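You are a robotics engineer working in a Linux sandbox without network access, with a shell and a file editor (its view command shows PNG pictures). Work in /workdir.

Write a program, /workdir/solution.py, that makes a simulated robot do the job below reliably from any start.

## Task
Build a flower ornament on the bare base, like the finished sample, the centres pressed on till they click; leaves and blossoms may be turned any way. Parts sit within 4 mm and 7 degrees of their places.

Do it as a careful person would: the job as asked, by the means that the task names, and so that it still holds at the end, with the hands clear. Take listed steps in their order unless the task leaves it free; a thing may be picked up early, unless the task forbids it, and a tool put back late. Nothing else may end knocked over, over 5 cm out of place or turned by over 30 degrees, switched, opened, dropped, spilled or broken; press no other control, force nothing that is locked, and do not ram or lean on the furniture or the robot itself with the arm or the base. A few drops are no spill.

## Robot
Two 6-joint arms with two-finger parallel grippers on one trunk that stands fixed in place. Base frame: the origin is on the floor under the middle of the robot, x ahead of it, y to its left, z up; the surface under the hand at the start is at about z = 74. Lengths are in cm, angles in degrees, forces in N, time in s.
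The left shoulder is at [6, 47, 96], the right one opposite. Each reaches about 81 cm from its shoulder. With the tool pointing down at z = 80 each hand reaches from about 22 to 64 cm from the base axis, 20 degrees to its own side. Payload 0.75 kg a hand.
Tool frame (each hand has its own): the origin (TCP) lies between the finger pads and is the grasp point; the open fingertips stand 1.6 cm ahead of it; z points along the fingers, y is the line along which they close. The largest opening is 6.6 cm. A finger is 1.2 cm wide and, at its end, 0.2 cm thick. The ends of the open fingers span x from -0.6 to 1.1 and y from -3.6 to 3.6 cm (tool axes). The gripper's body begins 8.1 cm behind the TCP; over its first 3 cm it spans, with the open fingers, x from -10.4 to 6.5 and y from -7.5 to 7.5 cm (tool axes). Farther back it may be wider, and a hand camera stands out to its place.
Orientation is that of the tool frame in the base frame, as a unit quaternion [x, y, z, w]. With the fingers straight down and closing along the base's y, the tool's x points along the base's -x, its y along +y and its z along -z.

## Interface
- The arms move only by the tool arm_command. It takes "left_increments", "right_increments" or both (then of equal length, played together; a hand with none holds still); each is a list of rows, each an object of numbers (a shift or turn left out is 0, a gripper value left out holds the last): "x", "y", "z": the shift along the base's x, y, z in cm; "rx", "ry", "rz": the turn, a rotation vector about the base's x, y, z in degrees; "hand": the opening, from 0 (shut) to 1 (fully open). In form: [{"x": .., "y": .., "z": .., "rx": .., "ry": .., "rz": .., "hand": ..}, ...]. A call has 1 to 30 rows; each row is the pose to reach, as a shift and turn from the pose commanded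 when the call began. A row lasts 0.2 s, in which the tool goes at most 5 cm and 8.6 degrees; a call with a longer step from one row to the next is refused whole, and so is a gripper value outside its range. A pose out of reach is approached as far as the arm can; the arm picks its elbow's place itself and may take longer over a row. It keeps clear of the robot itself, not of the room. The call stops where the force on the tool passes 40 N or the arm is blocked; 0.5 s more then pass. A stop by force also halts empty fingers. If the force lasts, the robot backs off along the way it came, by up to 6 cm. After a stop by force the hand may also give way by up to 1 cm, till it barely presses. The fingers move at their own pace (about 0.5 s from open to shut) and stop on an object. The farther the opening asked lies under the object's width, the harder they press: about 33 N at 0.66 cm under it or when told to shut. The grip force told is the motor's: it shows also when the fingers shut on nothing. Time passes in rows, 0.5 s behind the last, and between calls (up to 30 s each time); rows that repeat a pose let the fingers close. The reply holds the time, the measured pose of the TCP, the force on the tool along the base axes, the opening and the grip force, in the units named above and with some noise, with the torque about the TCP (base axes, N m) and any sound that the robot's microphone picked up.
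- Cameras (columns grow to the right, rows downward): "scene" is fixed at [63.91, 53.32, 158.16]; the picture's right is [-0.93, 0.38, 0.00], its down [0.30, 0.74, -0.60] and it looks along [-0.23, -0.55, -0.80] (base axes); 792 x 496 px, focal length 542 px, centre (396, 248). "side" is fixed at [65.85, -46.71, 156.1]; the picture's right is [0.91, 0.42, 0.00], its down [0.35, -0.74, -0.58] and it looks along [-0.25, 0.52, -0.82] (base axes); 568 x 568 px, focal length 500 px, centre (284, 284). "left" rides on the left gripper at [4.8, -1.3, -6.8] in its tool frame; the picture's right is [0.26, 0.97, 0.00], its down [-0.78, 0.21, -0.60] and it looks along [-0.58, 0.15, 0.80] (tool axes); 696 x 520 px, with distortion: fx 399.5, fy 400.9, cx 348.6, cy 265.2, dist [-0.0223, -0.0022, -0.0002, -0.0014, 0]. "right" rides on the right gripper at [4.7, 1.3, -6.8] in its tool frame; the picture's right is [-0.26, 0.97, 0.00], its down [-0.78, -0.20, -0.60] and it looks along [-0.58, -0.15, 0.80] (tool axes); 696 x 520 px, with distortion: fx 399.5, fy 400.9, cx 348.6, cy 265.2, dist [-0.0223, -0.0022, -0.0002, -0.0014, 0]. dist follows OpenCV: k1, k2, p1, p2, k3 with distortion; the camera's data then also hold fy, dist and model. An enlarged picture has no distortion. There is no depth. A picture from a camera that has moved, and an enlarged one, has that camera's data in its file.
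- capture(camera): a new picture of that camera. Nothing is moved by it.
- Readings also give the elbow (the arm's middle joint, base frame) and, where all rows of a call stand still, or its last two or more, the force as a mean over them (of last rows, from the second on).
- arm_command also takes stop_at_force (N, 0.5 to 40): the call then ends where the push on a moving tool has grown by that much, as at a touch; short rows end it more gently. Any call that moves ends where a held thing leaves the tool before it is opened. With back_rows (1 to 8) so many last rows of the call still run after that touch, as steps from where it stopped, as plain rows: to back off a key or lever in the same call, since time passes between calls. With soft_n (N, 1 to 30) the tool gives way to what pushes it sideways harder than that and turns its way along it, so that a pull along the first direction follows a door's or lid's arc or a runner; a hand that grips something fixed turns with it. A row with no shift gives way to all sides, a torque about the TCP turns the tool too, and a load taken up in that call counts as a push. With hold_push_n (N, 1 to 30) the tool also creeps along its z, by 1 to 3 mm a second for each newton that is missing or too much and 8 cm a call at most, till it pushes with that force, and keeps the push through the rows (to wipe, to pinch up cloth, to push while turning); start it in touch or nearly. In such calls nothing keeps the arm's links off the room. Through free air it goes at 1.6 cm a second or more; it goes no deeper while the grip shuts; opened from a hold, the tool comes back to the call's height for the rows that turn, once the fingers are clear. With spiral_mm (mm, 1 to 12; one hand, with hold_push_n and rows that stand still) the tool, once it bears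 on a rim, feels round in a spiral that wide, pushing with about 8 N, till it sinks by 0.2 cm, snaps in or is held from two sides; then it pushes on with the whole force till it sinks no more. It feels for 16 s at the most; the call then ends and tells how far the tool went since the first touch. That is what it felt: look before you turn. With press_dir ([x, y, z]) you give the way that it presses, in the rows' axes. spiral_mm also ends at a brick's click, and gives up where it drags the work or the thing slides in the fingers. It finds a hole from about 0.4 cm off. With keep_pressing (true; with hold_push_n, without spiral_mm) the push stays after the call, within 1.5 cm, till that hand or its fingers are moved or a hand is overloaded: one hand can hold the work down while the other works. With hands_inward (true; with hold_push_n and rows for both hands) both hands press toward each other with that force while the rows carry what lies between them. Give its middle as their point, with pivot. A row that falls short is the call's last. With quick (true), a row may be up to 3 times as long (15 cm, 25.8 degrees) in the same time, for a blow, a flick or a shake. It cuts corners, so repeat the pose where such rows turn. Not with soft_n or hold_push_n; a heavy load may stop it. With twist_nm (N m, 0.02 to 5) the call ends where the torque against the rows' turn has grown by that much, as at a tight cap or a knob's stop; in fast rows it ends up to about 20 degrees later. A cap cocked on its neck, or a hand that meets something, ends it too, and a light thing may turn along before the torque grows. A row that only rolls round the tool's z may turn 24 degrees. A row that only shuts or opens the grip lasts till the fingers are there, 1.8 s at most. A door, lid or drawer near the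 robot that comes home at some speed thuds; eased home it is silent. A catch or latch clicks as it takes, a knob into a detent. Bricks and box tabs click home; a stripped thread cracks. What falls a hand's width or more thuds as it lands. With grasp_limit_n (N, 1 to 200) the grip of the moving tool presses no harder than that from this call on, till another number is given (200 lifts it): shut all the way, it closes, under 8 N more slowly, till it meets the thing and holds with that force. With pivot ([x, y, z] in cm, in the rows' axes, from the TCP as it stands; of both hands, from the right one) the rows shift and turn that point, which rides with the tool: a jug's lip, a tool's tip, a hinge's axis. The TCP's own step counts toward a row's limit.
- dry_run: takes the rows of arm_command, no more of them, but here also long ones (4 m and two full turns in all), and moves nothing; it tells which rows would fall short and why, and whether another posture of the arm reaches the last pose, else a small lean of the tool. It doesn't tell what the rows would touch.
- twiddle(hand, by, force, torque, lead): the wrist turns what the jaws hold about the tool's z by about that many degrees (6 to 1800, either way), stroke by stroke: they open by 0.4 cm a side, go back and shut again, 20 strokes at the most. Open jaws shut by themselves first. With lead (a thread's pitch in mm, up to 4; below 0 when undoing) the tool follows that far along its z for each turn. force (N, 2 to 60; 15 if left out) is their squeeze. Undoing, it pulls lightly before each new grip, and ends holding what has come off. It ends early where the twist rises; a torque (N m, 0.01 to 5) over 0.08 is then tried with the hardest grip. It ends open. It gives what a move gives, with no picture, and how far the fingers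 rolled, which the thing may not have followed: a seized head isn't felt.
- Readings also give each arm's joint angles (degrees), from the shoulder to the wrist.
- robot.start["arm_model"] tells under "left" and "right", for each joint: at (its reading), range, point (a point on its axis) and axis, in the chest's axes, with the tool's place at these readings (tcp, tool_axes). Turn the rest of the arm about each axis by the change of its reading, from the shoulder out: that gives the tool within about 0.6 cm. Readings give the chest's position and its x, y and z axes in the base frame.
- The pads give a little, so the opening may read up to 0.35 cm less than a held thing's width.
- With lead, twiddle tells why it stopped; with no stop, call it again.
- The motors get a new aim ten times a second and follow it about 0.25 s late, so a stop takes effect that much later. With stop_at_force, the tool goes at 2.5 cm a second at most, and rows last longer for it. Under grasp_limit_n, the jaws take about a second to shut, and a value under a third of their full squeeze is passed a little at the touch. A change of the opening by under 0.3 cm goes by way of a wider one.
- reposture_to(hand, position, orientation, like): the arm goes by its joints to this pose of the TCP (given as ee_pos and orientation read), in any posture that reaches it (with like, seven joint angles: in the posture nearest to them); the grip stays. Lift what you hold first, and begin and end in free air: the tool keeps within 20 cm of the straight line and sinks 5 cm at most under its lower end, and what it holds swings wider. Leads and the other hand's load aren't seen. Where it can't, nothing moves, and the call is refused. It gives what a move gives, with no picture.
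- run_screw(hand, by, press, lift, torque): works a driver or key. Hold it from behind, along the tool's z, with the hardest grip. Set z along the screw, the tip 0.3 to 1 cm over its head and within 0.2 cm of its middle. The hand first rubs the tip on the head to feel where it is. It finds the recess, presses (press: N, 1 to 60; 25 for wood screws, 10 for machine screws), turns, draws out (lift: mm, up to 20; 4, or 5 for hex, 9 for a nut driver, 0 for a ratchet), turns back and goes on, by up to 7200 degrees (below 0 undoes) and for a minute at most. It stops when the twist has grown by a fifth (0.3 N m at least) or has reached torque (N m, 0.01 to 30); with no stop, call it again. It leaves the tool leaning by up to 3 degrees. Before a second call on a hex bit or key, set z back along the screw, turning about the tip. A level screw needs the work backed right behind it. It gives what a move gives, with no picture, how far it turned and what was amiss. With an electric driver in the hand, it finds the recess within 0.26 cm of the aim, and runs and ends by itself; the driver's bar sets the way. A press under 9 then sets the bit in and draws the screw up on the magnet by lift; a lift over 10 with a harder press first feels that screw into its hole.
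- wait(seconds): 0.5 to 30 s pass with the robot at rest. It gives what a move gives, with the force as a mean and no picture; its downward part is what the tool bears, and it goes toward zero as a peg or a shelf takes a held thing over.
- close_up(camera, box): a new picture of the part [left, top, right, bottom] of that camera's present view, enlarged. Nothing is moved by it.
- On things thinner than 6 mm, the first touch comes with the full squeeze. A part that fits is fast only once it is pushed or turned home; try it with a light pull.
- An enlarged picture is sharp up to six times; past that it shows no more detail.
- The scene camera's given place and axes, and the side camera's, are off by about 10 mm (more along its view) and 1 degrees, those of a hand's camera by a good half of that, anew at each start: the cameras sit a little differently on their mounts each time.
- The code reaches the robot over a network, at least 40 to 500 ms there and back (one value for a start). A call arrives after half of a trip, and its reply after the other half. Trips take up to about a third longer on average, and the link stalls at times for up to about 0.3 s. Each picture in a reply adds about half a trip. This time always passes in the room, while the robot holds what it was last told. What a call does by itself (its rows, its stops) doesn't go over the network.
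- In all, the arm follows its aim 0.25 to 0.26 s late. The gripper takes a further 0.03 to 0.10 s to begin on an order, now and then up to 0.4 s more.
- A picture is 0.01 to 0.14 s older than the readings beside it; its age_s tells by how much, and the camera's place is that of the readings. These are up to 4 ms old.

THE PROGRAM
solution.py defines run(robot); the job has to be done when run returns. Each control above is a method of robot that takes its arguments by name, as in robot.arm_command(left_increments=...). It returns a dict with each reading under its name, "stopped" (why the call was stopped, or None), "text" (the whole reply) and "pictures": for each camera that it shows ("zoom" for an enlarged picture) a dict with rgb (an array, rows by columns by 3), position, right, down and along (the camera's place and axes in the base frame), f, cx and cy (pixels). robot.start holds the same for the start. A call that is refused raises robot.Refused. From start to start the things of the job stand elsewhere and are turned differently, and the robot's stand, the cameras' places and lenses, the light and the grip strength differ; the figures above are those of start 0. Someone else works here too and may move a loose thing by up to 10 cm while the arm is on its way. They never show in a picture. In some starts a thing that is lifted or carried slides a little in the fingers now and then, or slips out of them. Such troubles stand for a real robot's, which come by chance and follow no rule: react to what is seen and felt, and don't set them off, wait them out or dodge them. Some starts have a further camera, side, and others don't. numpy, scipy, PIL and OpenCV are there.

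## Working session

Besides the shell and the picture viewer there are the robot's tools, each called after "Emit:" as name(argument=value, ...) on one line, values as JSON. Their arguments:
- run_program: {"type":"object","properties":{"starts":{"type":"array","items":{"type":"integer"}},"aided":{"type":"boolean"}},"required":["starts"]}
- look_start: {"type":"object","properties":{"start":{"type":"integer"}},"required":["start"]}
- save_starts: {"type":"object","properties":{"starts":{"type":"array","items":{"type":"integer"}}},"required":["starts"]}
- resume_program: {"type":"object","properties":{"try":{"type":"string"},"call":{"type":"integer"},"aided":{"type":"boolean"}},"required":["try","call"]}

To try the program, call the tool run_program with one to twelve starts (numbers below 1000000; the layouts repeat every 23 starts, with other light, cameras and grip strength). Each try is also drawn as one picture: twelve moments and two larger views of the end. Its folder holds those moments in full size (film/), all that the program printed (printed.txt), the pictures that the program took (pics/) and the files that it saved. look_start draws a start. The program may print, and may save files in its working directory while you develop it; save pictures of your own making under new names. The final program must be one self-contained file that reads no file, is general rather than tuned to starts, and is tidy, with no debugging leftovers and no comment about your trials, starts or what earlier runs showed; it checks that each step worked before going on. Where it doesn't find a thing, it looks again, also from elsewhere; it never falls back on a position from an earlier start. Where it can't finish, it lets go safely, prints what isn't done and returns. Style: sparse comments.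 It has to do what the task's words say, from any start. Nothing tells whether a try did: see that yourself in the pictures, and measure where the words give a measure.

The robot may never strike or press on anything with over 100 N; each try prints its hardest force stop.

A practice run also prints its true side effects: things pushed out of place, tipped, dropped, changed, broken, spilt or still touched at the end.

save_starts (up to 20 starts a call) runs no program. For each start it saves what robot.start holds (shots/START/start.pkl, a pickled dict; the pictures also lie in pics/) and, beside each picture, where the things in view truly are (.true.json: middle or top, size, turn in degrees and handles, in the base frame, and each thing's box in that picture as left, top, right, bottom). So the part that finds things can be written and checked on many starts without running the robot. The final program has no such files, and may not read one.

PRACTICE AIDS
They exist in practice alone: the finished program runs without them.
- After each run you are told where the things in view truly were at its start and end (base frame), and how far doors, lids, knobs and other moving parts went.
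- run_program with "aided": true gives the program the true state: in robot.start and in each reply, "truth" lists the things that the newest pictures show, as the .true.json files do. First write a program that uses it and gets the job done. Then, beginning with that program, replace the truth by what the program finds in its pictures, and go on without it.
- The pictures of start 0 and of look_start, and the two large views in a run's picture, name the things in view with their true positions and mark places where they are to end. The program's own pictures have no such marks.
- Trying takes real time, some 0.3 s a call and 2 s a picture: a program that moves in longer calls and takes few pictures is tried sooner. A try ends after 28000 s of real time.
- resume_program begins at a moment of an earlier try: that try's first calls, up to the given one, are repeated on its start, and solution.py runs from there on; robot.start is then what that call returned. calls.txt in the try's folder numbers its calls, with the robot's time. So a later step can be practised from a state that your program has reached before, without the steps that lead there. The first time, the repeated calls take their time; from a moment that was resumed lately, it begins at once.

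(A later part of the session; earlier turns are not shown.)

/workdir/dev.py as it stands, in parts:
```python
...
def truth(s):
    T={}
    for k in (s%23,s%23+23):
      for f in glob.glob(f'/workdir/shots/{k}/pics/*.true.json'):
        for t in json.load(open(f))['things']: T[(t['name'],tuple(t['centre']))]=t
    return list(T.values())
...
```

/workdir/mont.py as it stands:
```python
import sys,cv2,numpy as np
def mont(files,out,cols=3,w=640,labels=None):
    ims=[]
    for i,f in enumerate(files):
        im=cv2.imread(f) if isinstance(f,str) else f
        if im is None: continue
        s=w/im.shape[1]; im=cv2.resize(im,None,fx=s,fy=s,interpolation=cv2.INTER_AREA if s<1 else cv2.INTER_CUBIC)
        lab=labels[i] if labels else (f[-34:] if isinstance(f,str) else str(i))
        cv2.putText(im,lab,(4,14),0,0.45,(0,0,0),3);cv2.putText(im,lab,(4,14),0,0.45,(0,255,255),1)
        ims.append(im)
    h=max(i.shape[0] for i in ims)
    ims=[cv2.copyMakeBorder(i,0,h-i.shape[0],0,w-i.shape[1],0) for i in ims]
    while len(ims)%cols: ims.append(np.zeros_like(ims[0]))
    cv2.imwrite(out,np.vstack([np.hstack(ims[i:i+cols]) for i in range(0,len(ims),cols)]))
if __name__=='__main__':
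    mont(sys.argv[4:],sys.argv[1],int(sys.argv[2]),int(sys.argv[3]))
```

```bash
cd /workdir && cat src/70_handling.py
```

```text
# ---------------------------------------------------------------- taking a part

def forget(bench, part, why, fell=True):
    """Strikes out a part that is not where it was taken to be, and gives the failure to raise."""
    bench.last_seen = part.middle * [1, 1, 0] + TABLE * UP
    bench.parts.remove(part)
    if fell or part.length:
        bench.falls.append((part.sort, bench.last_seen))
    for arm in bench.arms:
        arm.held = None if arm.held is part else arm.held
    return Failed(f"{part} {why}")


def locate(bench, arm, part, radius, earlier=()):
    """Fits a part that is not held to a new picture of the hand camera."""
    view, before = bench.look(arm), part.middle
    if radius:
        scan(view, part, radius, all_turns(part))
    matches = fit([(view, part)], (0.5, 0.3, 0.2, 0.12, 0.08, 0.05), earlier)
    share, length = agreement(view, part)
    log("  locate", part.kind, part.T[:3, 3], heading(part.T[:3, 0]), share, length, likelihood(view, part), "lean", angle_between(part.T[:3, 2], UP), "anchor", difference(arm.anchor.prior, arm.anchor.T)[:3])  #D
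    show("locate", view, [part])  #D
    if share < 0.55 or length < 2 * part.shape.radius ** 0.5 or (part.kind == "centre" and radius and likelihood(view, part) < 0.55):
        bench.misses.append((part.sort, before))
        raise forget(bench, part, "is not where it was taken to be", fell=False)
    view.cache.clear()
    return matches


def unsettle(part, play):
    """Lets the next fit move a held part in the fingers by about so many cm."""
    part.assume(part.local, doubt(play, (15 * play, 15 * play, 40 * play), apply(inverse(part.local), PAD)))


def check_hold(bench, arm):
    """Measures how the held part sits in the fingers, seeking it farther and farther from where it sat."""
    part, before = arm.held, arm.held.local
    if not arm.holding:
        raise forget(bench, part, "is not in the fingers")
    view, found = bench.look(arm), []
    for play, radius in ((0.1, 0), (0.25, 0.75), (0.6, 1.8)):
        part.local = before
        unsettle(part, play)
        if radius:
            scan(view, part, radius, np.arange(-60, 61, 10) * (1 if part.kind == "leaf" else 0.4) if PERIOD[part.kind] else (0,))
        fit([(view, part)], (1.5 * play, play, 0.15, 0.08, 0.05))
        found.append((agreement(view, part)[0] - 0.15 * play, part.local))
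        if found[-1][0] > 0.85:
            break
    share, part.local = max(found, key=lambda pair: pair[0])
    log("  hold", arm.opening, difference(before, part.local) * [1, 1, 1, 57, 57, 57], np.array([f[0] for f in found]))  #D
    show("hold", view, [part])  #D
    if share < 0.4:
        part.local = before
        raise Failed(f"{part} does not sit in the fingers as it should")


def seize(arm, part, inside):
    """Lowers the open fingers round a part and shuts them; inside is the tool's pose in the part's frame."""
    goal, opening = inverse(arm.bias) @ part.T @ inside, arm.opening
    arm.settle(shifted(goal, 1.6 * UP), PAD, 0.3, 1.0, tries=2)
    arm.slide(goal, step=0.4)
    arm.settle(goal, PAD, 0.25, 0.15, tries=2)
    log("  at part", apply(goal, PAD) - apply(arm.T, PAD))  #D
    if part.kind == "leaf":  # its pointed shape shoots out of a hard grip that is askew
        arm.grip(0, 4)
        if not (2.1 < arm.opening < 2.6 or arm.opening > 5.5):
            log("  askew", arm.opening)  #D
            arm.grip(opening)
            arm.slide(shifted(arm.T, 3 * UP))
            raise Failed(f"{part} did not come to rest between the fingers")
    arm.grip(0, 18 if part.kind == "leaf" else 200)
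    local = inverse(arm.bias @ arm.T) @ part.T
    arm.held, arm.width, part.parent, part.fallen = part, arm.opening, arm.frame, False
    part.local = shifted(local, [0, inverse(inside)[1, 3] - local[1, 3], 0])
    arm.bodies()


def take(bench, arm, part, hold, tilt):
    inside, width = grasp(part, hold, tilt)
    opening, planned = opening_for(width), part.T
    room = bench.room(arm, opening, [part], alone=True)
    lookout = lookout_over(room, planned @ inside)
    bench.make_way(arm, [lookout, arm.kin.solve(planned @ inside)])
    bench.travel(arm, lookout, opening)
    part.unsure(0.8)
    matches = locate(bench, arm, part, 2.5)
    change, joints = difference(planned @ inside, part.T @ inside), arm.kin.solve(part.T @ inside)
    if np.linalg.norm(change * [1, 1, 1, 4, 4, 4]) > 1.8 or joints is None or room.clearance(joints, working=True) < -0.15:
        raise Failed(f"{part} lies otherwise than planned")
    arm.slide(shifted(inverse(arm.bias) @ part.T @ inside, 2.2 * UP), rest=2)
    locate(bench, arm, part, 0, matches)
    bench.failed_holds[part.sort, arm, hold] += 1
    seize(arm, part, inside)
    arm.slide(shifted(arm.T, (4.6 if part.length else 2.5) * UP), step=0.6)
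    check_hold(bench, arm)
    bench.failed_holds[part.sort, arm, hold] -= 1


# ---------------------------------------------------------------- lining a part up with its seat

def loosen(bodies):
    """Lets the next fit find anew how these parts lean on the base or on each other."""
    for body in bodies:
        if isinstance(body, Part):
            body.assume(body.local, doubt(0.04, (1.5, 1.5, 3)))


class Sighting:
    """Views of a held part and of its seat, fitted together."""

    def __init__(self, bench, arm, seat):
        self.bench, self.arm, self.seat, self.part = bench, arm, seat, arm.held
        self.matches, self.lines, self.eyes, self.stands = [], [], [], []
        self.fixed = {name: Body(camera.T, doubt(0.3, 0.05)) for name, camera in bench.fixed.items()}
        self.targets = own_bodies(bench, seat) + [bench.base] * (seat.on is bench.base)
        unsettle(self.part, 0.1)
        loosen(self.targets)

    @property
    def mouth(self):
        return apply(self.seat.T, self.seat.travel * UP)

    def frame(self):
        own = apply(self.part.T, self.part.shape.cloud)
        return np.vstack([own, self.mouth + corners(np.array([-3.5, -3.5, -5.5]), np.array([3.5, 3.5, 1]))])

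    def promise(self, camera, blockers):
        """From 0 to 1, how much a camera at this pose would show of the part and the seat where they meet."""
        view = View(dict(rgb=np.zeros((300, 400, 0)), f=260, cx=200, cy=150), Body(camera), np.ones(3), blockers)
        view.camera.local = camera @ pose(R=swing(UP, apply(inverse(camera), self.mouth)))
        view.f = 12 * np.linalg.norm(camera[:3, 3] - self.mouth)
        lengths = []
        for bodies, around in (([self.part], self.part.T[:3, 3]), (self.targets, self.mouth)):
            points = np.vstack([outline(view, body, 3.0)[0] for body in bodies])
            lengths.append(0.25 * np.sum(np.linalg.norm(points - around, axis=1) < 3.4))
        return min(1.0, min(lengths) / 5)

    def look(self, eye):
        """Adds a view to the fit, if it shows both the part and the seat as they should be."""
        view = self.bench.look(eye, None if eye is self.arm else self.frame())
        view.camera = self.fixed.get(eye, view.camera)
        held = Twin(self.part)
        movable = {b.origin: b.local for body in [held, view.camera] + self.targets for b in body.chain()}
        slack = (0.8, 0.5, 0.32, 0.2, 0.12, 0.08, 0.05)[eye in self.eyes:]
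        matches = fit([(view, body) for body in [held] + self.targets], slack, self.matches)
        shares, lengths = np.transpose([agreement(view, body) for body in self.targets])
        part_seen, seat_seen = agreement(view, held)[0] > 0.45, shares @ lengths > max(2.5, 0.55 * lengths.sum())
        lower_end = np.prod(agreement(view, held, held.T[:3, 3]))
        show("sight", view, [held] + self.targets)  #D
        rep = (np.array(agreement(view, held)), lower_end, shares, lengths)  #D
        view.cache.clear()
        if part_seen and seat_seen:
            self.matches += matches
        else:
            for body, local in movable.items():
                body.local = local
        if part_seen and seat_seen and lower_end > 1.5:
            self.lines.append(unit(self.mouth - view.camera.T[:3, 3]))
            self.eyes += [eye] * (eye not in self.eyes)
        log("  sight", getattr(eye, "hand", eye), *rep, part_seen and seat_seen, "off", self.offset(), "hand", difference(self.part.prior, self.part.local) * [1, 1, 1, 57, 57, 57], "lean", np.degrees(self.seat.T[:2, 2]))  #D
        return part_seen and seat_seen

    @staticmethod
    def vagueness(lines):
        """How ill these lines of sight fix a level offset: 1 for two at right angles, more for worse."""
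        lines = [line for i, line in enumerate(lines) if all(angle_between(line, other) > 8 for other in lines[:i])]
        grip = sum((np.eye(3) - np.outer(line, line) for line in lines), 0.01 * np.eye(3))
        return np.linalg.eigvalsh(np.linalg.inv(grip)[:2, :2])[-1]

    def watcher_posture(self):
        """Where the other hand's camera adds most to what has been seen."""
        bench, mouth, found = self.bench, self.mouth, []
        watcher = bench.other(self.arm)
        lowered = self.arm.kin.solve(shifted(self.arm.T, self.seat.T[:3, 3] - self.part.T[:3, 3]), self.arm.joints)
        room = bench.room(watcher, other_also_at=[q for q in [lowered] if q is not None])
        postures = [watcher.joints]
        for side, rise, far in itertools.product(range(-60, 61, 15), (14, 26, 38, 50), (22, 30, 40)):
            azimuth = radial(watcher, mouth) + side
            place = mouth + far * (np.sin(np.radians(rise)) * UP - np.cos(np.radians(rise)) * toward(azimuth))
            R = tool_axes(azimuth - 0.3 * side, 66 - rise)
            postures.append(watcher.kin.solve(pose(place - R @ watcher.mount[:3, 3], R)))
        for joints in postures:
            comfort = ease(watcher.kin, joints, 0)
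            if comfort > NEVER:
                camera = watcher.kin.forward(joints) @ watcher.mount
                seen, far = in_sight(camera, np.array([mouth, self.part.T[:3, 3]]))
                line = unit(mouth - camera[:3, 3])
                new = all(angle_between(line, mouth - stand) > 10 for stand in self.stands)
                if new and seen.all() and camera[2, 3] > TABLE + 12 and room.clearance(joints) > 2.5:
                    gain = np.log(self.vagueness(self.lines + [line])) if self.lines else 0.0
                    found.append((0.5 * comfort - gain - far[0] / 60 - 0.4 * np.abs(joints - watcher.joints).max(), joints, camera))
        blockers = [b for b in bench.blockers() if b.parent is not watcher.frame and b.shape is not LINK]
        found = sorted(found, key=lambda way: -way[0])[:25]
        found = [(value + 2.5 * self.promise(camera, blockers), joints) for value, joints, camera in found]
        for _, joints in sorted(found, key=lambda way: -way[0])[:4]:
            if room.route(watcher.joints, joints) is not None:
                return joints

    def gather(self):
        """Looks till the part's offset from its seat is known in both level directions."""
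        bench, watcher = self.bench, self.bench.other(self.arm)
        self.look(self.arm)
        for name, camera in self.fixed.items():
            if self.promise(camera.T, bench.blockers()) > 0.7:
                self.look(name)
        for _ in range(3):
            joints = self.watcher_posture() if self.vagueness(self.lines) > 2.5 else None
            if joints is None:
                break
            if np.abs(joints - watcher.joints).max() > 0.01:
                bench.travel(watcher, joints)
            self.stands.append((watcher.T @ watcher.mount)[:3, 3])
            self.look(watcher)
        if not self.lines:
            raise Failed(f"{self.part} could not be seen against its seat")

    def again(self):
        """Looks once more from the same places, for the part may have shifted in the fingers; tells whether it was seen."""
        self.matches = [m for m in self.matches if m["body"].origin is not self.part]
        unsettle(self.part, 0.12)
        return any([self.look(eye) for eye in self.eyes])

    def offset(self):
        """Where the part is now, in the seat's frame."""
        self.arm.bodies()
        return apply(inverse(self.seat.T), self.part.T[:3, 3])


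# ---------------------------------------------------------------- putting a part on

class Insertion(Sighting):
    """Brings a held part down on its seat at a given turn, learning how far from its aim the arm lands."""

    def __init__(self, bench, arm, seat, yaw):
        super().__init__(bench, arm, seat)
        self.yaw, self.trim, self.gain = yaw, np.zeros(3), 0.85

    def goal(self, height):
        """The tool's pose, by the readings, that holds the part in line with its seat and so far over it."""
        return inverse(self.arm.bias) @ self.seat.T @ pose(height * UP, yawed(self.yaw)) @ inverse(self.part.local)

    def dip(self, top, bottom, rise=True, aside=np.zeros(3)):
        """Gives the height over the seat that the part comes down to."""
        goal, end = shifted(self.goal(bottom), aside), self.part.local[:3, 3]
        self.arm.descend(shifted(goal, self.trim), top - bottom, rise)
        if not self.arm.holding:
            raise Failed(f"{self.part} has slipped out")
        if bottom > self.seat.rim:
            miss = apply(goal, end) - apply(self.arm.T, end)
            self.trim, self.gain = np.clip(self.trim + self.gain * miss, -0.7, 0.7), 0.55
        log("  dip", bottom - self.seat.rim, self.offset() - self.seat.rim * UP, "trim", self.trim, self.arm.force)  #D
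        return self.offset()[2]

    def enter(self):
        """Dips the part, more and more to the sides, till it goes in over the rim; it hovers to be looked at before each dip."""
        rim = self.seat.rim
        self.dip(self.seat.travel + 1.55, self.seat.travel + 0.65)
        for attempt in range(7):
            if not self.again():
                return False
            self.dip(rim + 1.25 if attempt else self.seat.travel + 1.25, rim + 0.5)
            if self.dip(rim + 0.8, rim - 0.5, aside=0.025 * attempt * (attempt > 1) * toward(137 * attempt)) < rim - 0.28:
                return True
            self.dip(rim + 1.4, rim + 0.6)
        return False

    def lower(self):
        """Slides the part down in short goes, so that it is not forced where it sticks; gives the height that is left."""
        height = self.offset()[2]
        for _ in range(6):
            before, height = height, self.dip(height, max(-0.25, height - 1.2), rise=False)
            if height < 0.15 or height > before - 0.1:
                break
        return height

    def straighten(self):
        """Brings the stem under the held part upright."""
        stem = self.seat.host
        if stem is not self.bench.base:
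            stem.local = stem.seat.local @ pose(R=yawed(heading(stem.local[:3, 0])))
            way = (self.seat.T[:3, 3] - apply(self.seat.T, self.offset())) * [1, 1, 0]
            self.arm.settle(shifted(self.arm.T, way), self.part.local[:3, 3], 0.25, 0.4, tries=2)
            log("  straighten", way)  #D

    def run(self):
        """Tells whether the part is on its seat or, having slipped out over it, may be."""
        self.arm.heard = ""
        try:
            self.gather()
            if not self.enter() or self.lower() > self.seat.rim - 0.4:
                return False
            if self.seat.kind == "centre":
                self.arm.press((7, 11))
            self.straighten()
            return True
        except Failed as error:
            log("FAILED in insertion", error)  #D
            print(f"Trying again: {error}.")
            self.arm.rest()
            return not self.arm.holding


def release(arm, host, local, lift):
    """Opens the fingers and draws them up; the part stays at this pose on its host."""
    part = arm.held
    arm.grip(opening_for(max(arm.opening, arm.width) + 0.1))
    arm.held, part.parent, part.local, part.score = None, host, local, 1.0
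    arm.slide(shifted(arm.T, lift * UP), step=0.6)


def inspect(bench, eyes, part, seat, least):
    """How far over its seat a part sits that has been let go; least is how well it has to show there."""
    bodies, seated, views = list(dict.fromkeys([part] + own_bodies(bench, seat))), part.local, []
    frame = apply(seat.T, corners(np.array([-4, -4, -5]), np.array([4, 4, 2 + (part.length or 0)])))
    for some in (eyes, [name for name in bench.fixed if name not in eyes]):
        part.local = seated
        loosen(bodies)
        part.assume(seated, doubt((0.05, 0.05, 0.3), (2, 2, 6)))
        views += [bench.look(eye, frame) for eye in some]
        for view in views:
            view.camera = view.camera if view.camera.parent else Body(view.camera.T, doubt(0.3, 0.05))
        fit([(view, body) for view in views for body in bodies + [bench.base] * (seat.on is bench.base)], (0.5, 0.3, 0.2, 0.12, 0.08, 0.05))
        (share, length), height = mean_agreement(views, part), difference(seated, part.local)[2]
        log("  inspect", share, length, height, "lean", np.degrees(part.T[:2, 2]), np.degrees(seat.T[:2, 2]), np.ravel([agreement(view, part) for view in views]))  #D
        if share > 0.6 and length > 3 and height < 0.25:
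            break
    for view in views: show("inspect", view, bodies)  #D
    if share < least and length > 3:
        raise forget(bench, part, "did not stay on its seat")
    return height


def push_home(arm, centre):
    """Presses on the top of a centre with shut fingertips."""
    arm.grip(0)
    R = arm.T[:3, :3]
    tip = FINGER_ENDS[np.argmin(FINGER_ENDS @ R[2])]
    goal = pose(apply(inverse(arm.bias) @ centre.T, 2 * centre.shape.middle) - R @ tip, R)
    arm.settle(shifted(goal, 0.7 * UP), tip, 0.12, 0.3)
    log("  push", apply(goal, tip) - apply(arm.T, tip))  #D
    arm.slide(shifted(goal, -0.1 * UP), step=0.3)
    arm.press((5, 9, 14, 20))
    arm.slide(shifted(arm.T, 2 * UP), step=0.6)


def hover(bench, arm, seat):
    """Carries the held part over a seat; gives the turn at which it is to go on."""
    part = arm.held
    room = bench.room(arm, opening_for(arm.opening), [part] + own_bodies(bench, seat), alone=True)
    value, yaw = placement(room, inverse(part.local), seat)
    if value < NEVER:
        raise Failed(f"{part} can't be put on as it is held")
    seated = seat.T @ pose(R=yawed(yaw)) @ inverse(part.local)
    above = arm.kin.solve(shifted(seated, (seat.travel + 1.6) * UP))
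    bench.make_way(arm, [above, arm.kin.solve(seated)])
    bench.travel(arm, above)
    check_hold(bench, arm)
    return yaw


def put(bench, arm, seat):
    """Puts the held part on a seat and lets go; tells whether it is fast there."""
    part = arm.held
    for _ in range(4):
        yaw = hover(bench, arm, seat)
        if seat.on is None:
            arm.descend(seat.T @ pose(-0.2 * UP, yawed(yaw)) @ inverse(part.local), 1.8, rise=False)
            arm.bodies()
            release(arm, None, on_table(part.T), 2.5)
            return False
        insertion = Insertion(bench, arm, seat, yaw)
        if insertion.run():
            slipped, inside, eyes = not arm.holding, inverse(part.local), list(dict.fromkeys([arm] + insertion.eyes[-1:]))
            release(arm, seat.host, seat.local @ pose(R=yawed(yaw)), seat.travel + 2)
            height = inspect(bench, eyes, part, seat, 0.5 if slipped else 0.3)
            for _ in range(3):
                if seat.kind == "centre" and not arm.clicked:
                    push_home(arm, part)
                    height = inspect(bench, eyes, part, seat, 0.3)
            if seat.kind == "centre" or height < 0.35:
                part.local = shifted(part.local, -height * UP)
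                return seat.kind != "centre" or arm.clicked
            seize(arm, part, inside)
        arm.slide(insertion.goal(seat.travel + 1.6), step=0.6)
    raise Failed(f"{part} did not go on")


def put_down(bench, arm):
    """Lays the held part on a free spot of the table, as flat as the hand allows, and leaves it to be found anew."""
    part, options = arm.held, []
    room = bench.room(arm, opening_for(arm.opening), [part], alone=True)
    for spot, side, tilt in itertools.product(free_spots(bench, part), (0, -40, 40), range(-40, 56, 4)):
        T = resting(part.shape, spot, tool_axes(radial(arm, spot) + side, tilt) @ part.local[:3, :3])
        tool = T @ inverse(part.local)
        value = min(merit(room, shifted(tool, up * UP)) for up in (0.2, 2.5))
        if value > NEVER:
            options.append((value - 8 * apply(T, part.shape.middle)[2], tool))
    if not options:
        raise Failed(f"there is no place to put {part} down")
    tool = max(options, key=lambda option: option[0])[1]
    bench.travel(arm, arm.kin.solve(shifted(tool, 2.5 * UP)))
    arm.descend(tool, 2.5, rise=False)
    arm.bodies()
    release(arm, None, part.T, 3)
    forget(bench, part, "was put down")
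```

```bash
cd /workdir && cat src/80_job.py devtail.py dev.py pops.py
```

```text
# ---------------------------------------------------------------- the job

class Job:
    def __init__(self, bench):
        self.bench, self.seats = bench, seats_on(bench.base)
        self.troubles = (Failed, ValueError, bench.robot.Refused)

    def move(self, part, way):
        log("MOVE", part, part.T[:3, 3], way.merit, way.arm.hand, way.hold, way.tilt, "to", way.to if way.to in self.seats else way.to.T[:3, 3])  #D
        take(self.bench, way.arm, part, way.hold, way.tilt)
        way.to.firm = put(self.bench, way.arm, way.to)
        part.handy = True
        if way.to in self.seats:
            part.seat, way.to.part = way.to, part

    def clear_the_way(self):
        """Brings nearer the parts that the flowers would shut off."""
        for part in self.bench.loose():
            seat = next((seat for seat in self.seats if seat.part is None and seat.takes(part)), None)
            if seat and not part.length and not part.handy:
                planner = Planner(self.bench, part, seat)
                part.handy = not part.awry and any(way.merit > -2.5 for way in planner.takings(finished=True))
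                for way in [] if part.handy else planner.relays(planner.takings())[:1]:
                    self.move(part, way)

    def candidates(self, seat):
        """The parts that could go on a seat; the table is searched if none is known, or if a part has just gone missing."""
        bench = self.bench
        if bench.last_seen is not None or not any(seat.takes(part) for part in bench.parts):
            near, bench.last_seen = bench.last_seen, None
            bench.search(bench.base.T[:3, 3] if near is None else near, bench.complete)
        return [part for part in bench.parts if seat.takes(part)]

    def fill(self, seat):
        """One go toward filling a seat; tells whether there was anything to try."""
        parts = self.candidates(seat)
        if seat.length:
            self.clear_the_way()
        options = [(way, part) for part in parts for way in Planner(self.bench, part, seat).ways()[:1]]
        if options:
            way, part = max(options, key=lambda option: option[0].merit + 3 * option[1].fallen)
            self.move(part, way)
        else: log("NO WAY", seat, [p.T[:3, 3] for p in parts])  #D
        return bool(options)

    def order(self):
        """Hearts first, then any stem that needs an empty hole to change hands in, then the flowers from short to tall."""
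        def rank(seat):
            planners = [Planner(self.bench, part, seat) for part in self.bench.parts if seat.length and seat.takes(part)]
            return 0 if seat.kind == "heart" else 1 if any(not planner.direct(planner.takings()) for planner in planners) else 2

        return sorted(self.seats, key=rank)

    def recover(self):
        """After a failure: frees the hands, and makes sure of the base if a part could not be put on."""
        bench = self.bench
        for arm in [arm for arm in bench.arms if arm.held]:
            arm.rest()
            arm.bodies()
            if arm.holding:
                put_down(bench, arm)
                bench.park(arm)
                bench.check_base()
            else:
                forget(bench, arm.held, "has slipped out")

    def build(self):
        for seat in self.order() * 3:
            for _ in range(6):
                if seat.part or (seat.after and not seat.after.part):
                    break
                try:
                    self.recover()
                    if not self.fill(seat):
                        break
                except self.troubles as error:
                    log("FAILED", error if isinstance(error, Failed) else traceback.format_exc())  #D
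                    print(f"Trying again: {error}.")
        self.recover()


def run(robot):
    bench, job = Bench(robot), None
    try:
        bench.survey()
        for p in bench.parts: log("part", p, p.T[:2, 3], heading(p.T[:3, 0]), p.score)  #D
        job = Job(bench)
        job.build()
    except (Failed, robot.Refused) as error:
        print(f"Gave up: {error}.")
    for arm in bench.arms:
        try:
            bench.park(arm)
        except (Failed, robot.Refused) as error:
            print(f"The {arm.hand} arm stays where it is: {error}.")
    left = [str(seat) for seat in job.seats if not seat.firm] if job else ["the whole ornament"]
    print("Not done: " + ", ".join(left) + "." if left else "The ornament is finished.")


# ---- development only
import pickle, time, traceback
np.set_printoptions(precision=2, suppress=True, linewidth=200)
_LOG = None
_STATE = dict(calls=0, time=0.0, pic=0)
def log(*a):
    global _LOG
    if _LOG is None: _LOG = open('log.txt', 'w')
    print('[%d %.0f]' % (_STATE['calls'], _STATE['time']), *[('%.2f' % x if isinstance(x, (float, np.floating)) else x) for x in a], file=_LOG, flush=True)
def draw(view, bodies, scale=1):
    im = np.clip(view.picture['rgb'] * view.gain * 255, 0, 255).astype(np.uint8)[..., ::-1].copy()
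    if scale != 1: im = cv2.resize(im, None, fx=scale, fy=scale, interpolation=cv2.INTER_CUBIC)
    for b in bodies:
        P, uv, n, h = outline(view, b, 5.0)
        for u, k in zip(uv, h): cv2.circle(im, tuple(np.round(((u + .5) * scale - .5) * 16).astype(int).tolist()), 13, (0, 255, 255) if k else (255, 255, 0), -1, cv2.LINE_AA, 4)
    return im
def show(tag, view, bodies):
    import os
    os.makedirs('dbg', exist_ok=True)
    _STATE['pic'] += 1
    cv2.imwrite('dbg/%04d_%03d_%s.jpg' % (_STATE['calls'], _STATE['pic'], tag), draw(view, bodies), [1, 88])
class Recorder:
    def __init__(self, robot):
        self._r, self.start, self.Refused = robot, robot.start, robot.Refused
        self._f = open('rec.pkl', 'wb'); pickle.dump(robot.start, self._f)
    def __getattr__(self, name):
        def call(**kw):
            r = getattr(self._r, name)(**kw)
            _STATE['calls'] += 1; _STATE['time'] = r.get('time', _STATE['time']); _STATE['last'] = r
            if r.get('truth'): _STATE['truth'] = r['truth']
            slim = dict(r, pictures={k: dict(p, rgb=None) for k, p in r.get('pictures', {}).items()})
            pickle.dump((name, kw, slim), self._f); self._f.flush()
            return r
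        return call
_run = run
def run(robot):
    t = time.process_time()
    try: _run(Recorder(robot))
    except Exception: log(traceback.format_exc()); print(traceback.format_exc()[-600:])
    log('cpu', time.process_time() - t)
import glob,json,pickle,sys,os
exec(''.join(open(f).read() for f in sorted(glob.glob('/workdir/src/*.py'))))
if 'run' not in globals(): run=None
exec(open('/workdir/devtail.py').read())
_LOG=sys.stdout
from mont import mont
def truth(s):
    T={}
    for k in (s%23,s%23+23):
      for f in glob.glob(f'/workdir/shots/{k}/pics/*.true.json'):
        for t in json.load(open(f))['things']: T[(t['name'],tuple(t['centre']))]=t
    return list(T.values())
def tbase(s):
    t=[t for t in truth(s) if 'base' in t['name']][0]; return pose(t['centre'][:2]+[74],yawed(t['yaw']))
def u8(im): return np.clip(im*255,0,255).astype(np.uint8)[...,::-1].copy()
def records(d):
    f=open(d+'/rec.pkl','rb'); S=pickle.load(f); L=[]
    while True:
        try: L.append(pickle.load(f))
        except Exception: return S,L
class Replay:
    """Gives back the recorded replies of a run, in order; skips pictures that are not asked for."""
    class Refused(Exception): pass
    def __init__(self,d):
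        self.d=d; self.start,self.L=records(d); self.i=0
        F=sorted(glob.glob(d+'/pics/*_zoom.png'),key=lambda f:int(os.path.basename(f).split('_')[0]))
        self.files=dict(zip([i for i,l in enumerate(self.L) if l[0]=='close_up'],F))
    def reply(self,i):
        r=self.L[i][2]; _STATE['calls']=i+1; _STATE['time']=r.get('time',_STATE['time'])
        if r.get('truth'): _STATE['truth']=r['truth']
        return dict(r,pictures={c:dict(p,rgb=cv2.imread(self.files[i])[...,::-1].copy()) for c,p in r['pictures'].items()})
    def __getattr__(self,name):
        def call(**kw):
            while self.L[self.i][0]!=name or self.L[self.i][1].get('camera')!=kw.get('camera'):
                assert self.L[self.i][0]=='close_up',(self.i,self.L[self.i][0],name)
                self.i+=1
            self.i+=1
            return self.reply(self.i-1)
        return call
class Mock:
    class Refused(Exception): pass
    def __init__(self,s): self.start=pickle.load(open(f'/workdir/shots/{s}/start.pkl','rb'))
def plot(series,w=620,h=400,title=''):
    im=np.full((h,w,3),255,np.uint8); Y=np.concatenate([np.ravel(s) for s in series]); lo,hi=Y.min()-1e-6,Y.max()+1e-6; cols=[(0,0,0),(0,0,220),(0,160,0),(220,0,0),(0,180,220),(200,0,200),(180,180,0),(120,120,120)]
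    st=10**np.floor(np.log10((hi-lo)/2))
    for g in np.arange(np.ceil(lo/st)*st,hi,st):
        y=int(h-10-(g-lo)/(hi-lo)*(h-30)); cv2.line(im,(0,y),(w,y),(225,225,225)); cv2.putText(im,'%g'%round(g,4),(2,y),0,.35,(0,0,0))
    for s,c in zip(series,cols):
        p=np.column_stack([np.linspace(30,w-5,len(s)),h-10-(np.array(s)-lo)/(hi-lo)*(h-30)]).astype(np.int32); cv2.polylines(im,[p],False,c,1,cv2.LINE_AA)
        for u in p: cv2.circle(im,tuple(u.tolist()),2,c,-1)
    cv2.putText(im,title,(60,14),0,.5,(0,0,0)); return im
def quiet():
    global _LOG,show
    _LOG=open('/dev/null','w'); show=lambda *a:None
import pickle,numpy as np,sys
from scipy.spatial.transform import Rotation
def records(d):
    f=open(d+'/rec.pkl','rb'); S=pickle.load(f); L=[]
    while True:
        try: L.append(pickle.load(f))
        except Exception: return S,L
def dump(d,a,b):
    S,L=records(d); print(d)
    for i in range(a-1,b):
        n,kw,r=L[i]
        if n!='arm_command': continue
        h='left' if 'left_increments' in kw else 'right'; p=np.array(r[h+'_ee_pos'])
        T=[(t['name'][:6],t['centre']) for t in r.get('truth') or [] if ('centre' in t['name'] or 'blossom' in t['name'] or 'stem' in t['name']) and np.hypot(*(t['centre'][:2]-p[:2]))<3.5 and t['centre'][2]>76]
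        last=kw[h+'_increments'][-1]
        print(i+1,h[0],p,r[h+'_contact_force'],r[h+'_torque'],'cmd',np.round([last[k] for k in 'xyz'],2),T,[l for l in r['text'].splitlines() if 'heard' in l])
if __name__=='__main__':
    for a in sys.argv[1:]:
        s,i,j=a.split(':'); dump('runs/'+s,int(i),int(j))
```

```bash
cd /workdir && for s in 11 12; do echo == $s; grep -E "MOVE|FAILED|NO WAY|  !|check base|cpu|askew|  push" runs/022_start$s/log.txt | cut -c1-190 | head -70; done
```

```text
== 11
[48 75] MOVE the red heart [ 55.89 -30.54  73.99] -2.60 right (-138, np.float64(0.39), -0.0) 19 to [ 35. -14.  74.]
[61 127] MOVE the red heart [ 34.99 -13.93  74.  ] -0.62 right (138, np.float64(-0.39), -0.0) 37 to the red heart
[86 171] MOVE the orange heart [ 45.88 -21.59  74.  ] -0.01 right (90, np.float64(0.64), -0.0) 26 to the orange heart
[109 213] MOVE the green leaf [69.05 11.94 74.01] -5.25 left (250, 0.0, -2.2) 48 to [25. -9. 74.]
[111 222] FAILED the green leaf is not where it was taken to be
[116 231] MOVE the 9.6 cm stem [42.97 15.58 74.81] -0.92 right (72, 0.0, 0.0) 47 to the 9.6 cm stem
[212 381] MOVE the green leaf [ 35.24 -24.04  74.01] -0.13 right (0, 0.0, 0.0) 32 to the leaf on the 9.6 cm stem
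[246 441] MOVE the white blossom [ 45.2  -12.21  73.99] -0.19 right (324, -0.57, 0.0) 32 to the blossom on the 9.6 cm stem
[271 480] MOVE the yellow centre [27.23 21.3  73.99] -2.06 right (96, 0.0, 0.0) 48 to the centre on the 9.6 cm stem
[292 528]   ! right None heard: snap 1.76
[297 533] MOVE the 11.6 cm stem [37.67 16.22 74.8 ] -0.08 left (84, 0.0, 0.0) 38 to the 11.6 cm stem
[445 754] MOVE the green leaf [46.06  0.37 74.  ] -0.68 left (0, 0.0, 0.0) 37 to the leaf on the 11.6 cm stem
[471 798] MOVE the pink blossom [37.02  3.44 74.03] -0.51 left (36, -0.57, 0.0) 37 to the blossom on the 11.6 cm stem
[496 836] MOVE the yellow centre [44.96 23.16 73.98] -0.46 left (204, 0.0, 0.0) 37 to the centre on the 11.6 cm stem
[520 885]   ! left None heard: snap 1.79
[525 890] MOVE the 13.6 cm stem [53.61 14.56 74.8 ] -3.03 right (60, 0.0, 0.0) 63 to the 13.6 cm stem
[530 904] FAILED the 13.6 cm stem is not where it was taken to be
[548 941] MOVE the 13.6 cm stem [53.46 14.35 74.9 ] -3.29 right (60, 0.0, 0.0) 63 to the 13.6 cm stem
[552 954] FAILED the 13.6 cm stem is not where it was taken to be
[569 988] MOVE the 13.6 cm stem [53.52 14.35 74.89] -3.22 right (60, 0.0, 0.0) 63 to the 13.6 cm stem
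[573 1000] FAILED the 13.6 cm stem is not where it was taken to be
[590 1033] MOVE the 13.6 cm stem [53.48 14.36 74.9 ] -3.25 right (60, 0.0, 0.0) 63 to the 13.6 cm stem
[594 1045] FAILED the 13.6 cm stem is not where it was taken to be
[611 1078] MOVE the 13.6 cm stem [53.51 14.34 74.9 ] -3.22 right (60, 0.0, 0.0) 63 to the 13.6 cm stem
[615 1091] FAILED the 13.6 cm stem is not where it was taken to be
[632 1123] MOVE the 13.6 cm stem [53.49 14.33 74.9 ] -3.24 right (60, 0.0, 0.0) 63 to the 13.6 cm stem
[636 1136] FAILED the 13.6 cm stem is not where it was taken to be
[653 1169] MOVE the 15.6 cm stem [48.24 14.77 74.84] -0.74 left (48, 0.0, 0.0) 55 to the 15.6 cm stem
[689 1230] MOVE the green leaf [42.67 -5.27 74.01] -1.08 right (0, 0.0, 0.0) 42 to the leaf on the 15.6 cm stem
[724 1289] MOVE the blue blossom [33.64 -5.23 74.03] -1.05 right (144, 0.57, 0.0) 42 to the blossom on the 15.6 cm stem
[757 1343] MOVE the yellow centre [57.05 22.15 73.98] -2.34 left (264, 0.0, 0.0) 48 to the centre on the 15.6 cm stem
[777 1383]   ! left None heard: snap 1.75
[783 1389] MOVE the 13.6 cm stem [53.55 14.34 74.89] -1.48 right (48, 0.0, 0.0) 82 to the 13.6 cm stem
[788 1404] FAILED the 13.6 cm stem is not where it was taken to be
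[805 1439] MOVE the 13.6 cm stem [53.39 14.37 74.88] -1.42 right (48, 0.0, 0.0) 82 to the 13.6 cm stem
[809 1449] FAILED the 13.6 cm stem is not where it was taken to be
[826 1484] MOVE the 13.6 cm stem [53.41 14.38 74.87] -1.46 right (48, 0.0, 0.0) 82 to the 13.6 cm stem
[830 1495] FAILED the 13.6 cm stem is not where it was taken to be
[847 1529] MOVE the 13.6 cm stem [53.41 14.35 74.88] -1.41 right (48, 0.0, 0.0) 82 to the 13.6 cm stem
[851 1540] FAILED the 13.6 cm stem is not where it was taken to be
[868 1574] MOVE the 13.6 cm stem [53.42 14.38 74.88] -1.47 right (48, 0.0, 0.0) 82 to the 13.6 cm stem
[872 1585] FAILED the 13.6 cm stem is not where it was taken to be
[889 1619] MOVE the 13.6 cm stem [53.39 14.35 74.88] -1.42 right (48, 0.0, 0.0) 82 to the 13.6 cm stem
[893 1631] FAILED the 13.6 cm stem is not where it was taken to be
[910 1666] MOVE the 13.6 cm stem [53.37 14.36 74.89] -1.42 right (48, 0.0, 0.0) 82 to the 13.6 cm stem
[914 1677] FAILED the 13.6 cm stem is not where it was taken to be
[931 1712] MOVE the 13.6 cm stem [53.43 14.39 74.88] -1.48 right (48, 0.0, 0.0) 82 to the 13.6 cm stem
[935 1722] FAILED the 13.6 cm stem is not where it was taken to be
[952 1756] MOVE the 13.6 cm stem [53.35 14.35 74.88] -1.40 right (48, 0.0, 0.0) 82 to the 13.6 cm stem
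[956 1768] FAILED the 13.6 cm stem is not where it was taken to be
[973 1802] MOVE the 13.6 cm stem [53.37 14.36 74.89] -1.42 right (48, 0.0, 0.0) 82 to the 13.6 cm stem
[977 1813] FAILED the 13.6 cm stem is not where it was taken to be
[994 1847] MOVE the 13.6 cm stem [53.43 14.38 74.87] -1.48 right (48, 0.0, 0.0) 82 to the 13.6 cm stem
[998 1858] FAILED the 13.6 cm stem is not where it was taken to be
[1015 1894] MOVE the 13.6 cm stem [53.37 14.36 74.88] -1.41 right (48, 0.0, 0.0) 82 to the 13.6 cm stem
[1019 1904] FAILED the 13.6 cm stem is not where it was taken to be
[1020 1910] cpu 384.74
== 12
[55 80] MOVE the red heart [ 53.08 -23.58  73.99] -0.09 right (-90, np.float64(-0.64), -0.0) 26 to the red heart
[88 183] MOVE the orange heart [ 43.81 -18.09  73.99] -2.88 right (-42, np.float64(0.39), -0.0) 37 to the orange heart
[97 202] FAILED the orange heart can't be put on as it is held
[109 225] check base [(np.float64(-0.20893219138619656), array([-0., -0.,  0.,  0.,  0., -0.])), (np.float64(-0.2216921047970004), array([-0.01,  0.01,  0.  ,  0.  ,  0.  , -0.  ])), (np.flo
[111 232] MOVE the orange heart [33.3  13.23 74.01] -0.07 left (-90, np.float64(-0.64), -0.0) 19 to the orange heart
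[136 285] MOVE the 9.6 cm stem [36.67 25.55 74.83] -0.30 left (96, 0.0, 0.0) 47 to the 9.6 cm stem
[159 336] MOVE the green leaf [28.87 -7.74 73.97] -0.01 left (0, 0.0, 0.0) 26 to the leaf on the 9.6 cm stem
[189 398] MOVE the white blossom [ 53.17 -16.15  74.  ] -0.33 right (144, 0.57, 0.0) 32 to the blossom on the 9.6 cm stem
[199 417]   ! right stopped in row 6 (right hand): the held thing left the tool; the commanded pose is now the measured one stopped in row 6 (right hand): the held thing left the tool; the c
[199 417] FAILED the right arm was stopped: stopped in row 6 (right hand): the held thing left the tool; the commanded pose is now the measured one
[203 425] MOVE the white blossom [ 53.35 -15.36  74.94] -0.36 right (0, 0.57, 0.0) 32 to the blossom on the 9.6 cm stem
[228 476] MOVE the yellow centre [53.25 31.41 74.01] -0.01 left (228, 0.0, 0.0) 26 to the centre on the 9.6 cm stem
[254 534]   ! left None heard: snap 1.76
[259 539] MOVE the 11.6 cm stem [31.36 24.61 74.88] -0.02 left (108, 0.0, 0.0) 38 to the 11.6 cm stem
[291 603] MOVE the green leaf [30.72  1.41 74.  ] -0.05 right (180, 0.0, 0.0) 19 to the leaf on the 11.6 cm stem
[320 665] MOVE the pink blossom [21.98 16.46 74.01] -0.29 left (216, 0.57, 0.0) 32 to the blossom on the 11.6 cm stem
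[345 715] MOVE the yellow centre [28.13  7.93 73.98] -0.01 right (84, 0.0, 0.0) 26 to the centre on the 11.6 cm stem
[370 769]   ! right None heard: snap 1.77
[377 776] MOVE the 13.6 cm stem [43.01 28.44 75.04] -0.15 left (240, 0.0, 0.0) 27 to the 13.6 cm stem
[488 981] FAILED the 13.6 cm stem can't be put on as it is held
[492 995]   ! left stopped in row 13 (left hand): the force on the tool passed its limit at 43 N (the readings are from after the stop); the commanded pose is now the measured one stopped in
[492 995] FAILED the left arm was stopped: stopped in row 13 (left hand): the force on the tool passed its limit at 43 N (the readings are from after the stop); the commanded pose is now the
[493 996]   ! left None stops so far: 1, the hardest at 43 N 0.00
[512 1043] MOVE the 13.6 cm stem [47.29 27.72 74.83] -0.08 left (192, 0.0, 0.0) 27 to the 13.6 cm stem
[541 1095] MOVE the green leaf [54.88 23.7  73.96] -0.05 left (0, 0.0, 0.0) 19 to the leaf on the 13.6 cm stem
[568 1150] MOVE the purple blossom [ 32.46 -18.1   74.01] -0.96 right (252, -0.57, 0.0) 42 to the blossom on the 13.6 cm stem
[599 1214] MOVE the yellow centre [23.44 30.66 74.  ] -0.01 left (192, 0.0, 0.0) 26 to the centre on the 13.6 cm stem
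[619 1261]   ! left None stops so far: 1, the hardest at 43 N 1.76
[620 1263]   ! left None stops so far: 1, the hardest at 43 N 1.76
[629 1274]   push [ 0.05 -0.07 -0.58]
[631 1278]   ! left None stops so far: 1, the hardest at 43 N 0.01
[635 1281] MOVE the 15.6 cm stem [41.7  26.26 74.85] -0.01 left (180, 0.0, 0.0) 38 to the 15.6 cm stem
[637 1287] FAILED the 15.6 cm stem is not where it was taken to be
[704 1456] NO WAY the 15.6 cm stem []
[769 1611] NO WAY the 15.6 cm stem []
[835 1771] NO WAY the 15.6 cm stem []
[835 1771] cpu 443.58
```

```bash
cd /workdir && grep -nE "^\[(52[5-9]|53[0-9]|54[0-9]|55[0-3]|78[3-8]) " runs/022_start11/log.txt | cut -c1-200 | head -60; ls runs/022_start11/dbg | grep -E "^0(5[2-5]|78|11[01])"; python3 - <<'E'
from dev import *
for t in truth(11): print(t['name'],t['centre'],t.get('yaw'))
E
```

```text
528:[525 890]   inspect 0.92 4.30 0.05 lean [-0.25 -0.24] [-0.35 -0.38] [0.94 4.3  0.89 3.04]
529:[525 890] MOVE the 13.6 cm stem [53.61 14.56 74.8 ] -3.03 right (60, 0.0, 0.0) 63 to the 13.6 cm stem
530:[528 900]   locate stem [53.7  14.25 74.78] -0.00 0.88 20.10 0.65 lean 0.09 anchor [-0.25  0.02 -0.11]
531:[530 904]   locate stem [53.69 14.24 74.78] -0.00 0.48 12.41 0.22 lean 0.05 anchor [-0.27  0.02 -0.12]
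532:[530 904] FAILED the 13.6 cm stem is not where it was taken to be
533:[547 936]   stem [48.25 14.75 74.  ] 13.60 [48.51 14.77] 0.73 4
534:[547 936]   stem [48.25 14.75 74.  ] 15.60 [48.23 14.76] 0.98 4
535:[547 936]   stem [53.75 14.25 74.  ] 13.60 [53.46 14.35] 0.88 4
536:[547 936]   stem [53.75 14.25 74.  ] 15.60 [53.86 14.4 ] 0.35 4
537:[548 941] MOVE the 13.6 cm stem [53.46 14.35 74.9 ] -3.29 right (60, 0.0, 0.0) 63 to the 13.6 cm stem
538:[550 950]   locate stem [53.64 14.23 74.87] -0.00 0.88 20.59 0.67 lean 0.09 anchor [-0.32  0.02 -0.17]
539:[552 954]   locate stem [53.66 14.24 74.87] -0.00 0.51 12.28 0.23 lean 0.07 anchor [-0.33  0.02 -0.17]
540:[552 954] FAILED the 13.6 cm stem is not where it was taken to be
670:[783 1389]   inspect 0.98 4.31 0.08 lean [-0.33 -0.28] [-0.23 -0.14] [0.97 4.31 1.   2.59]
671:[783 1389] MOVE the 13.6 cm stem [53.55 14.34 74.89] -1.48 right (48, 0.0, 0.0) 82 to the 13.6 cm stem
672:[786 1401]   locate stem [53.62 14.33 74.86] 0.00 0.94 19.21 0.66 lean 0.06 anchor [-0.43  0.   -0.06]
673:[788 1404]   locate stem [53.6  14.33 74.86] -0.00 0.32 11.66 0.13 lean 0.19 anchor [-0.44  0.   -0.07]
674:[788 1404] FAILED the 13.6 cm stem is not where it was taken to be
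0111_027_locate.jpg
0525_223_inspect.jpg
0525_224_inspect.jpg
0528_225_locate.jpg
0530_226_locate.jpg
0550_227_locate.jpg
0552_228_locate.jpg
0783_290_inspect.jpg
0783_291_inspect.jpg
0786_292_locate.jpg
0788_293_locate.jpg
bare clay base [56.7, -6.4, 76.2] -87.0
short stem [37.1, 16.5, 80.7] -96.0
clay leaf pair [68.7, 12.5, 74.5] -104.0
pink clay blossom [36.7, 3.4, 74.5] -85.0
tallest stem [47.9, 15.5, 82.7] -96.0
clay leaf pair [45.8, 0.7, 74.5] 8.0
blue clay blossom [33.5, -5.1, 74.5] -57.0
shortest stem [42.5, 16.0, 79.7] -96.0
clay leaf pair [42.4, -4.9, 74.5] -2.0
white clay blossom [44.8, -11.7, 74.5] 137.0
tall stem [53.3, 14.9, 81.7] -96.0
clay leaf pair [35.1, -23.8, 74.5] 105.0
purple clay blossom [73.1, -26.6, 74.5] 12.0
red heart bead [56.0, -30.1, 74.6] 89.0
orange heart bead [45.9, -21.2, 74.6] 91.0
flower centre [44.7, 23.7, 74.7] 87.0
```

```bash
cd /workdir && d=runs/022_start11/dbg; python3 mont.py v/a.jpg 3 600 $d/0528_225_locate.jpg $d/0530_226_locate.jpg $d/0111_027_locate.jpg $d/0786_292_locate.jpg $d/0788_293_locate.jpg; grep -nE "^\[(109|11[0-6]) " runs/022_start11/log.txt | cut -c1-200 | head -30
```

```text
177:[109 213]   inspect 0.82 13.51 0.04 lean [0.22 0.62] [0. 0.] [ 0.77 13.51  0.89  9.96]
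178:[109 213] MOVE the green leaf [69.05 11.94 74.01] -5.25 left (250, 0.0, -2.2) 48 to [25. -9. 74.]
179:[111 222]   locate leaf [70.92  9.59 74.07] 92.98 0.04 14.52 0.04 lean 0.21 anchor [0.68 0.08 0.23]
180:[111 222] FAILED the green leaf is not where it was taken to be
181:[114 231]   spot the white blossom [ 45.37 -12.02  74.51] -7.77 0.15 14.83 0.65
182:[114 231]   spot the white blossom [54.14 24.36 74.52] -23.16 0.04 19.33 0.22
183:[114 231]   spot the white blossom [54.84 30.98 74.54] 18.01 0.01 20.38 0.14
184:[114 231]   spot the green leaf [65.33  4.67 74.45] 77.75 0.13 17.71 1.00
185:[115 231]   spot the white blossom [ 45.38 -11.96  74.52] -7.52 0.23 29.67 0.63
186:[116 231]   spot the white blossom [ 45.21 -11.96  74.51] -7.62 0.16 22.21 0.75
187:[116 231] MOVE the 9.6 cm stem [42.97 15.58 74.81] -0.92 right (72, 0.0, 0.0) 47 to the 9.6 cm stem
```

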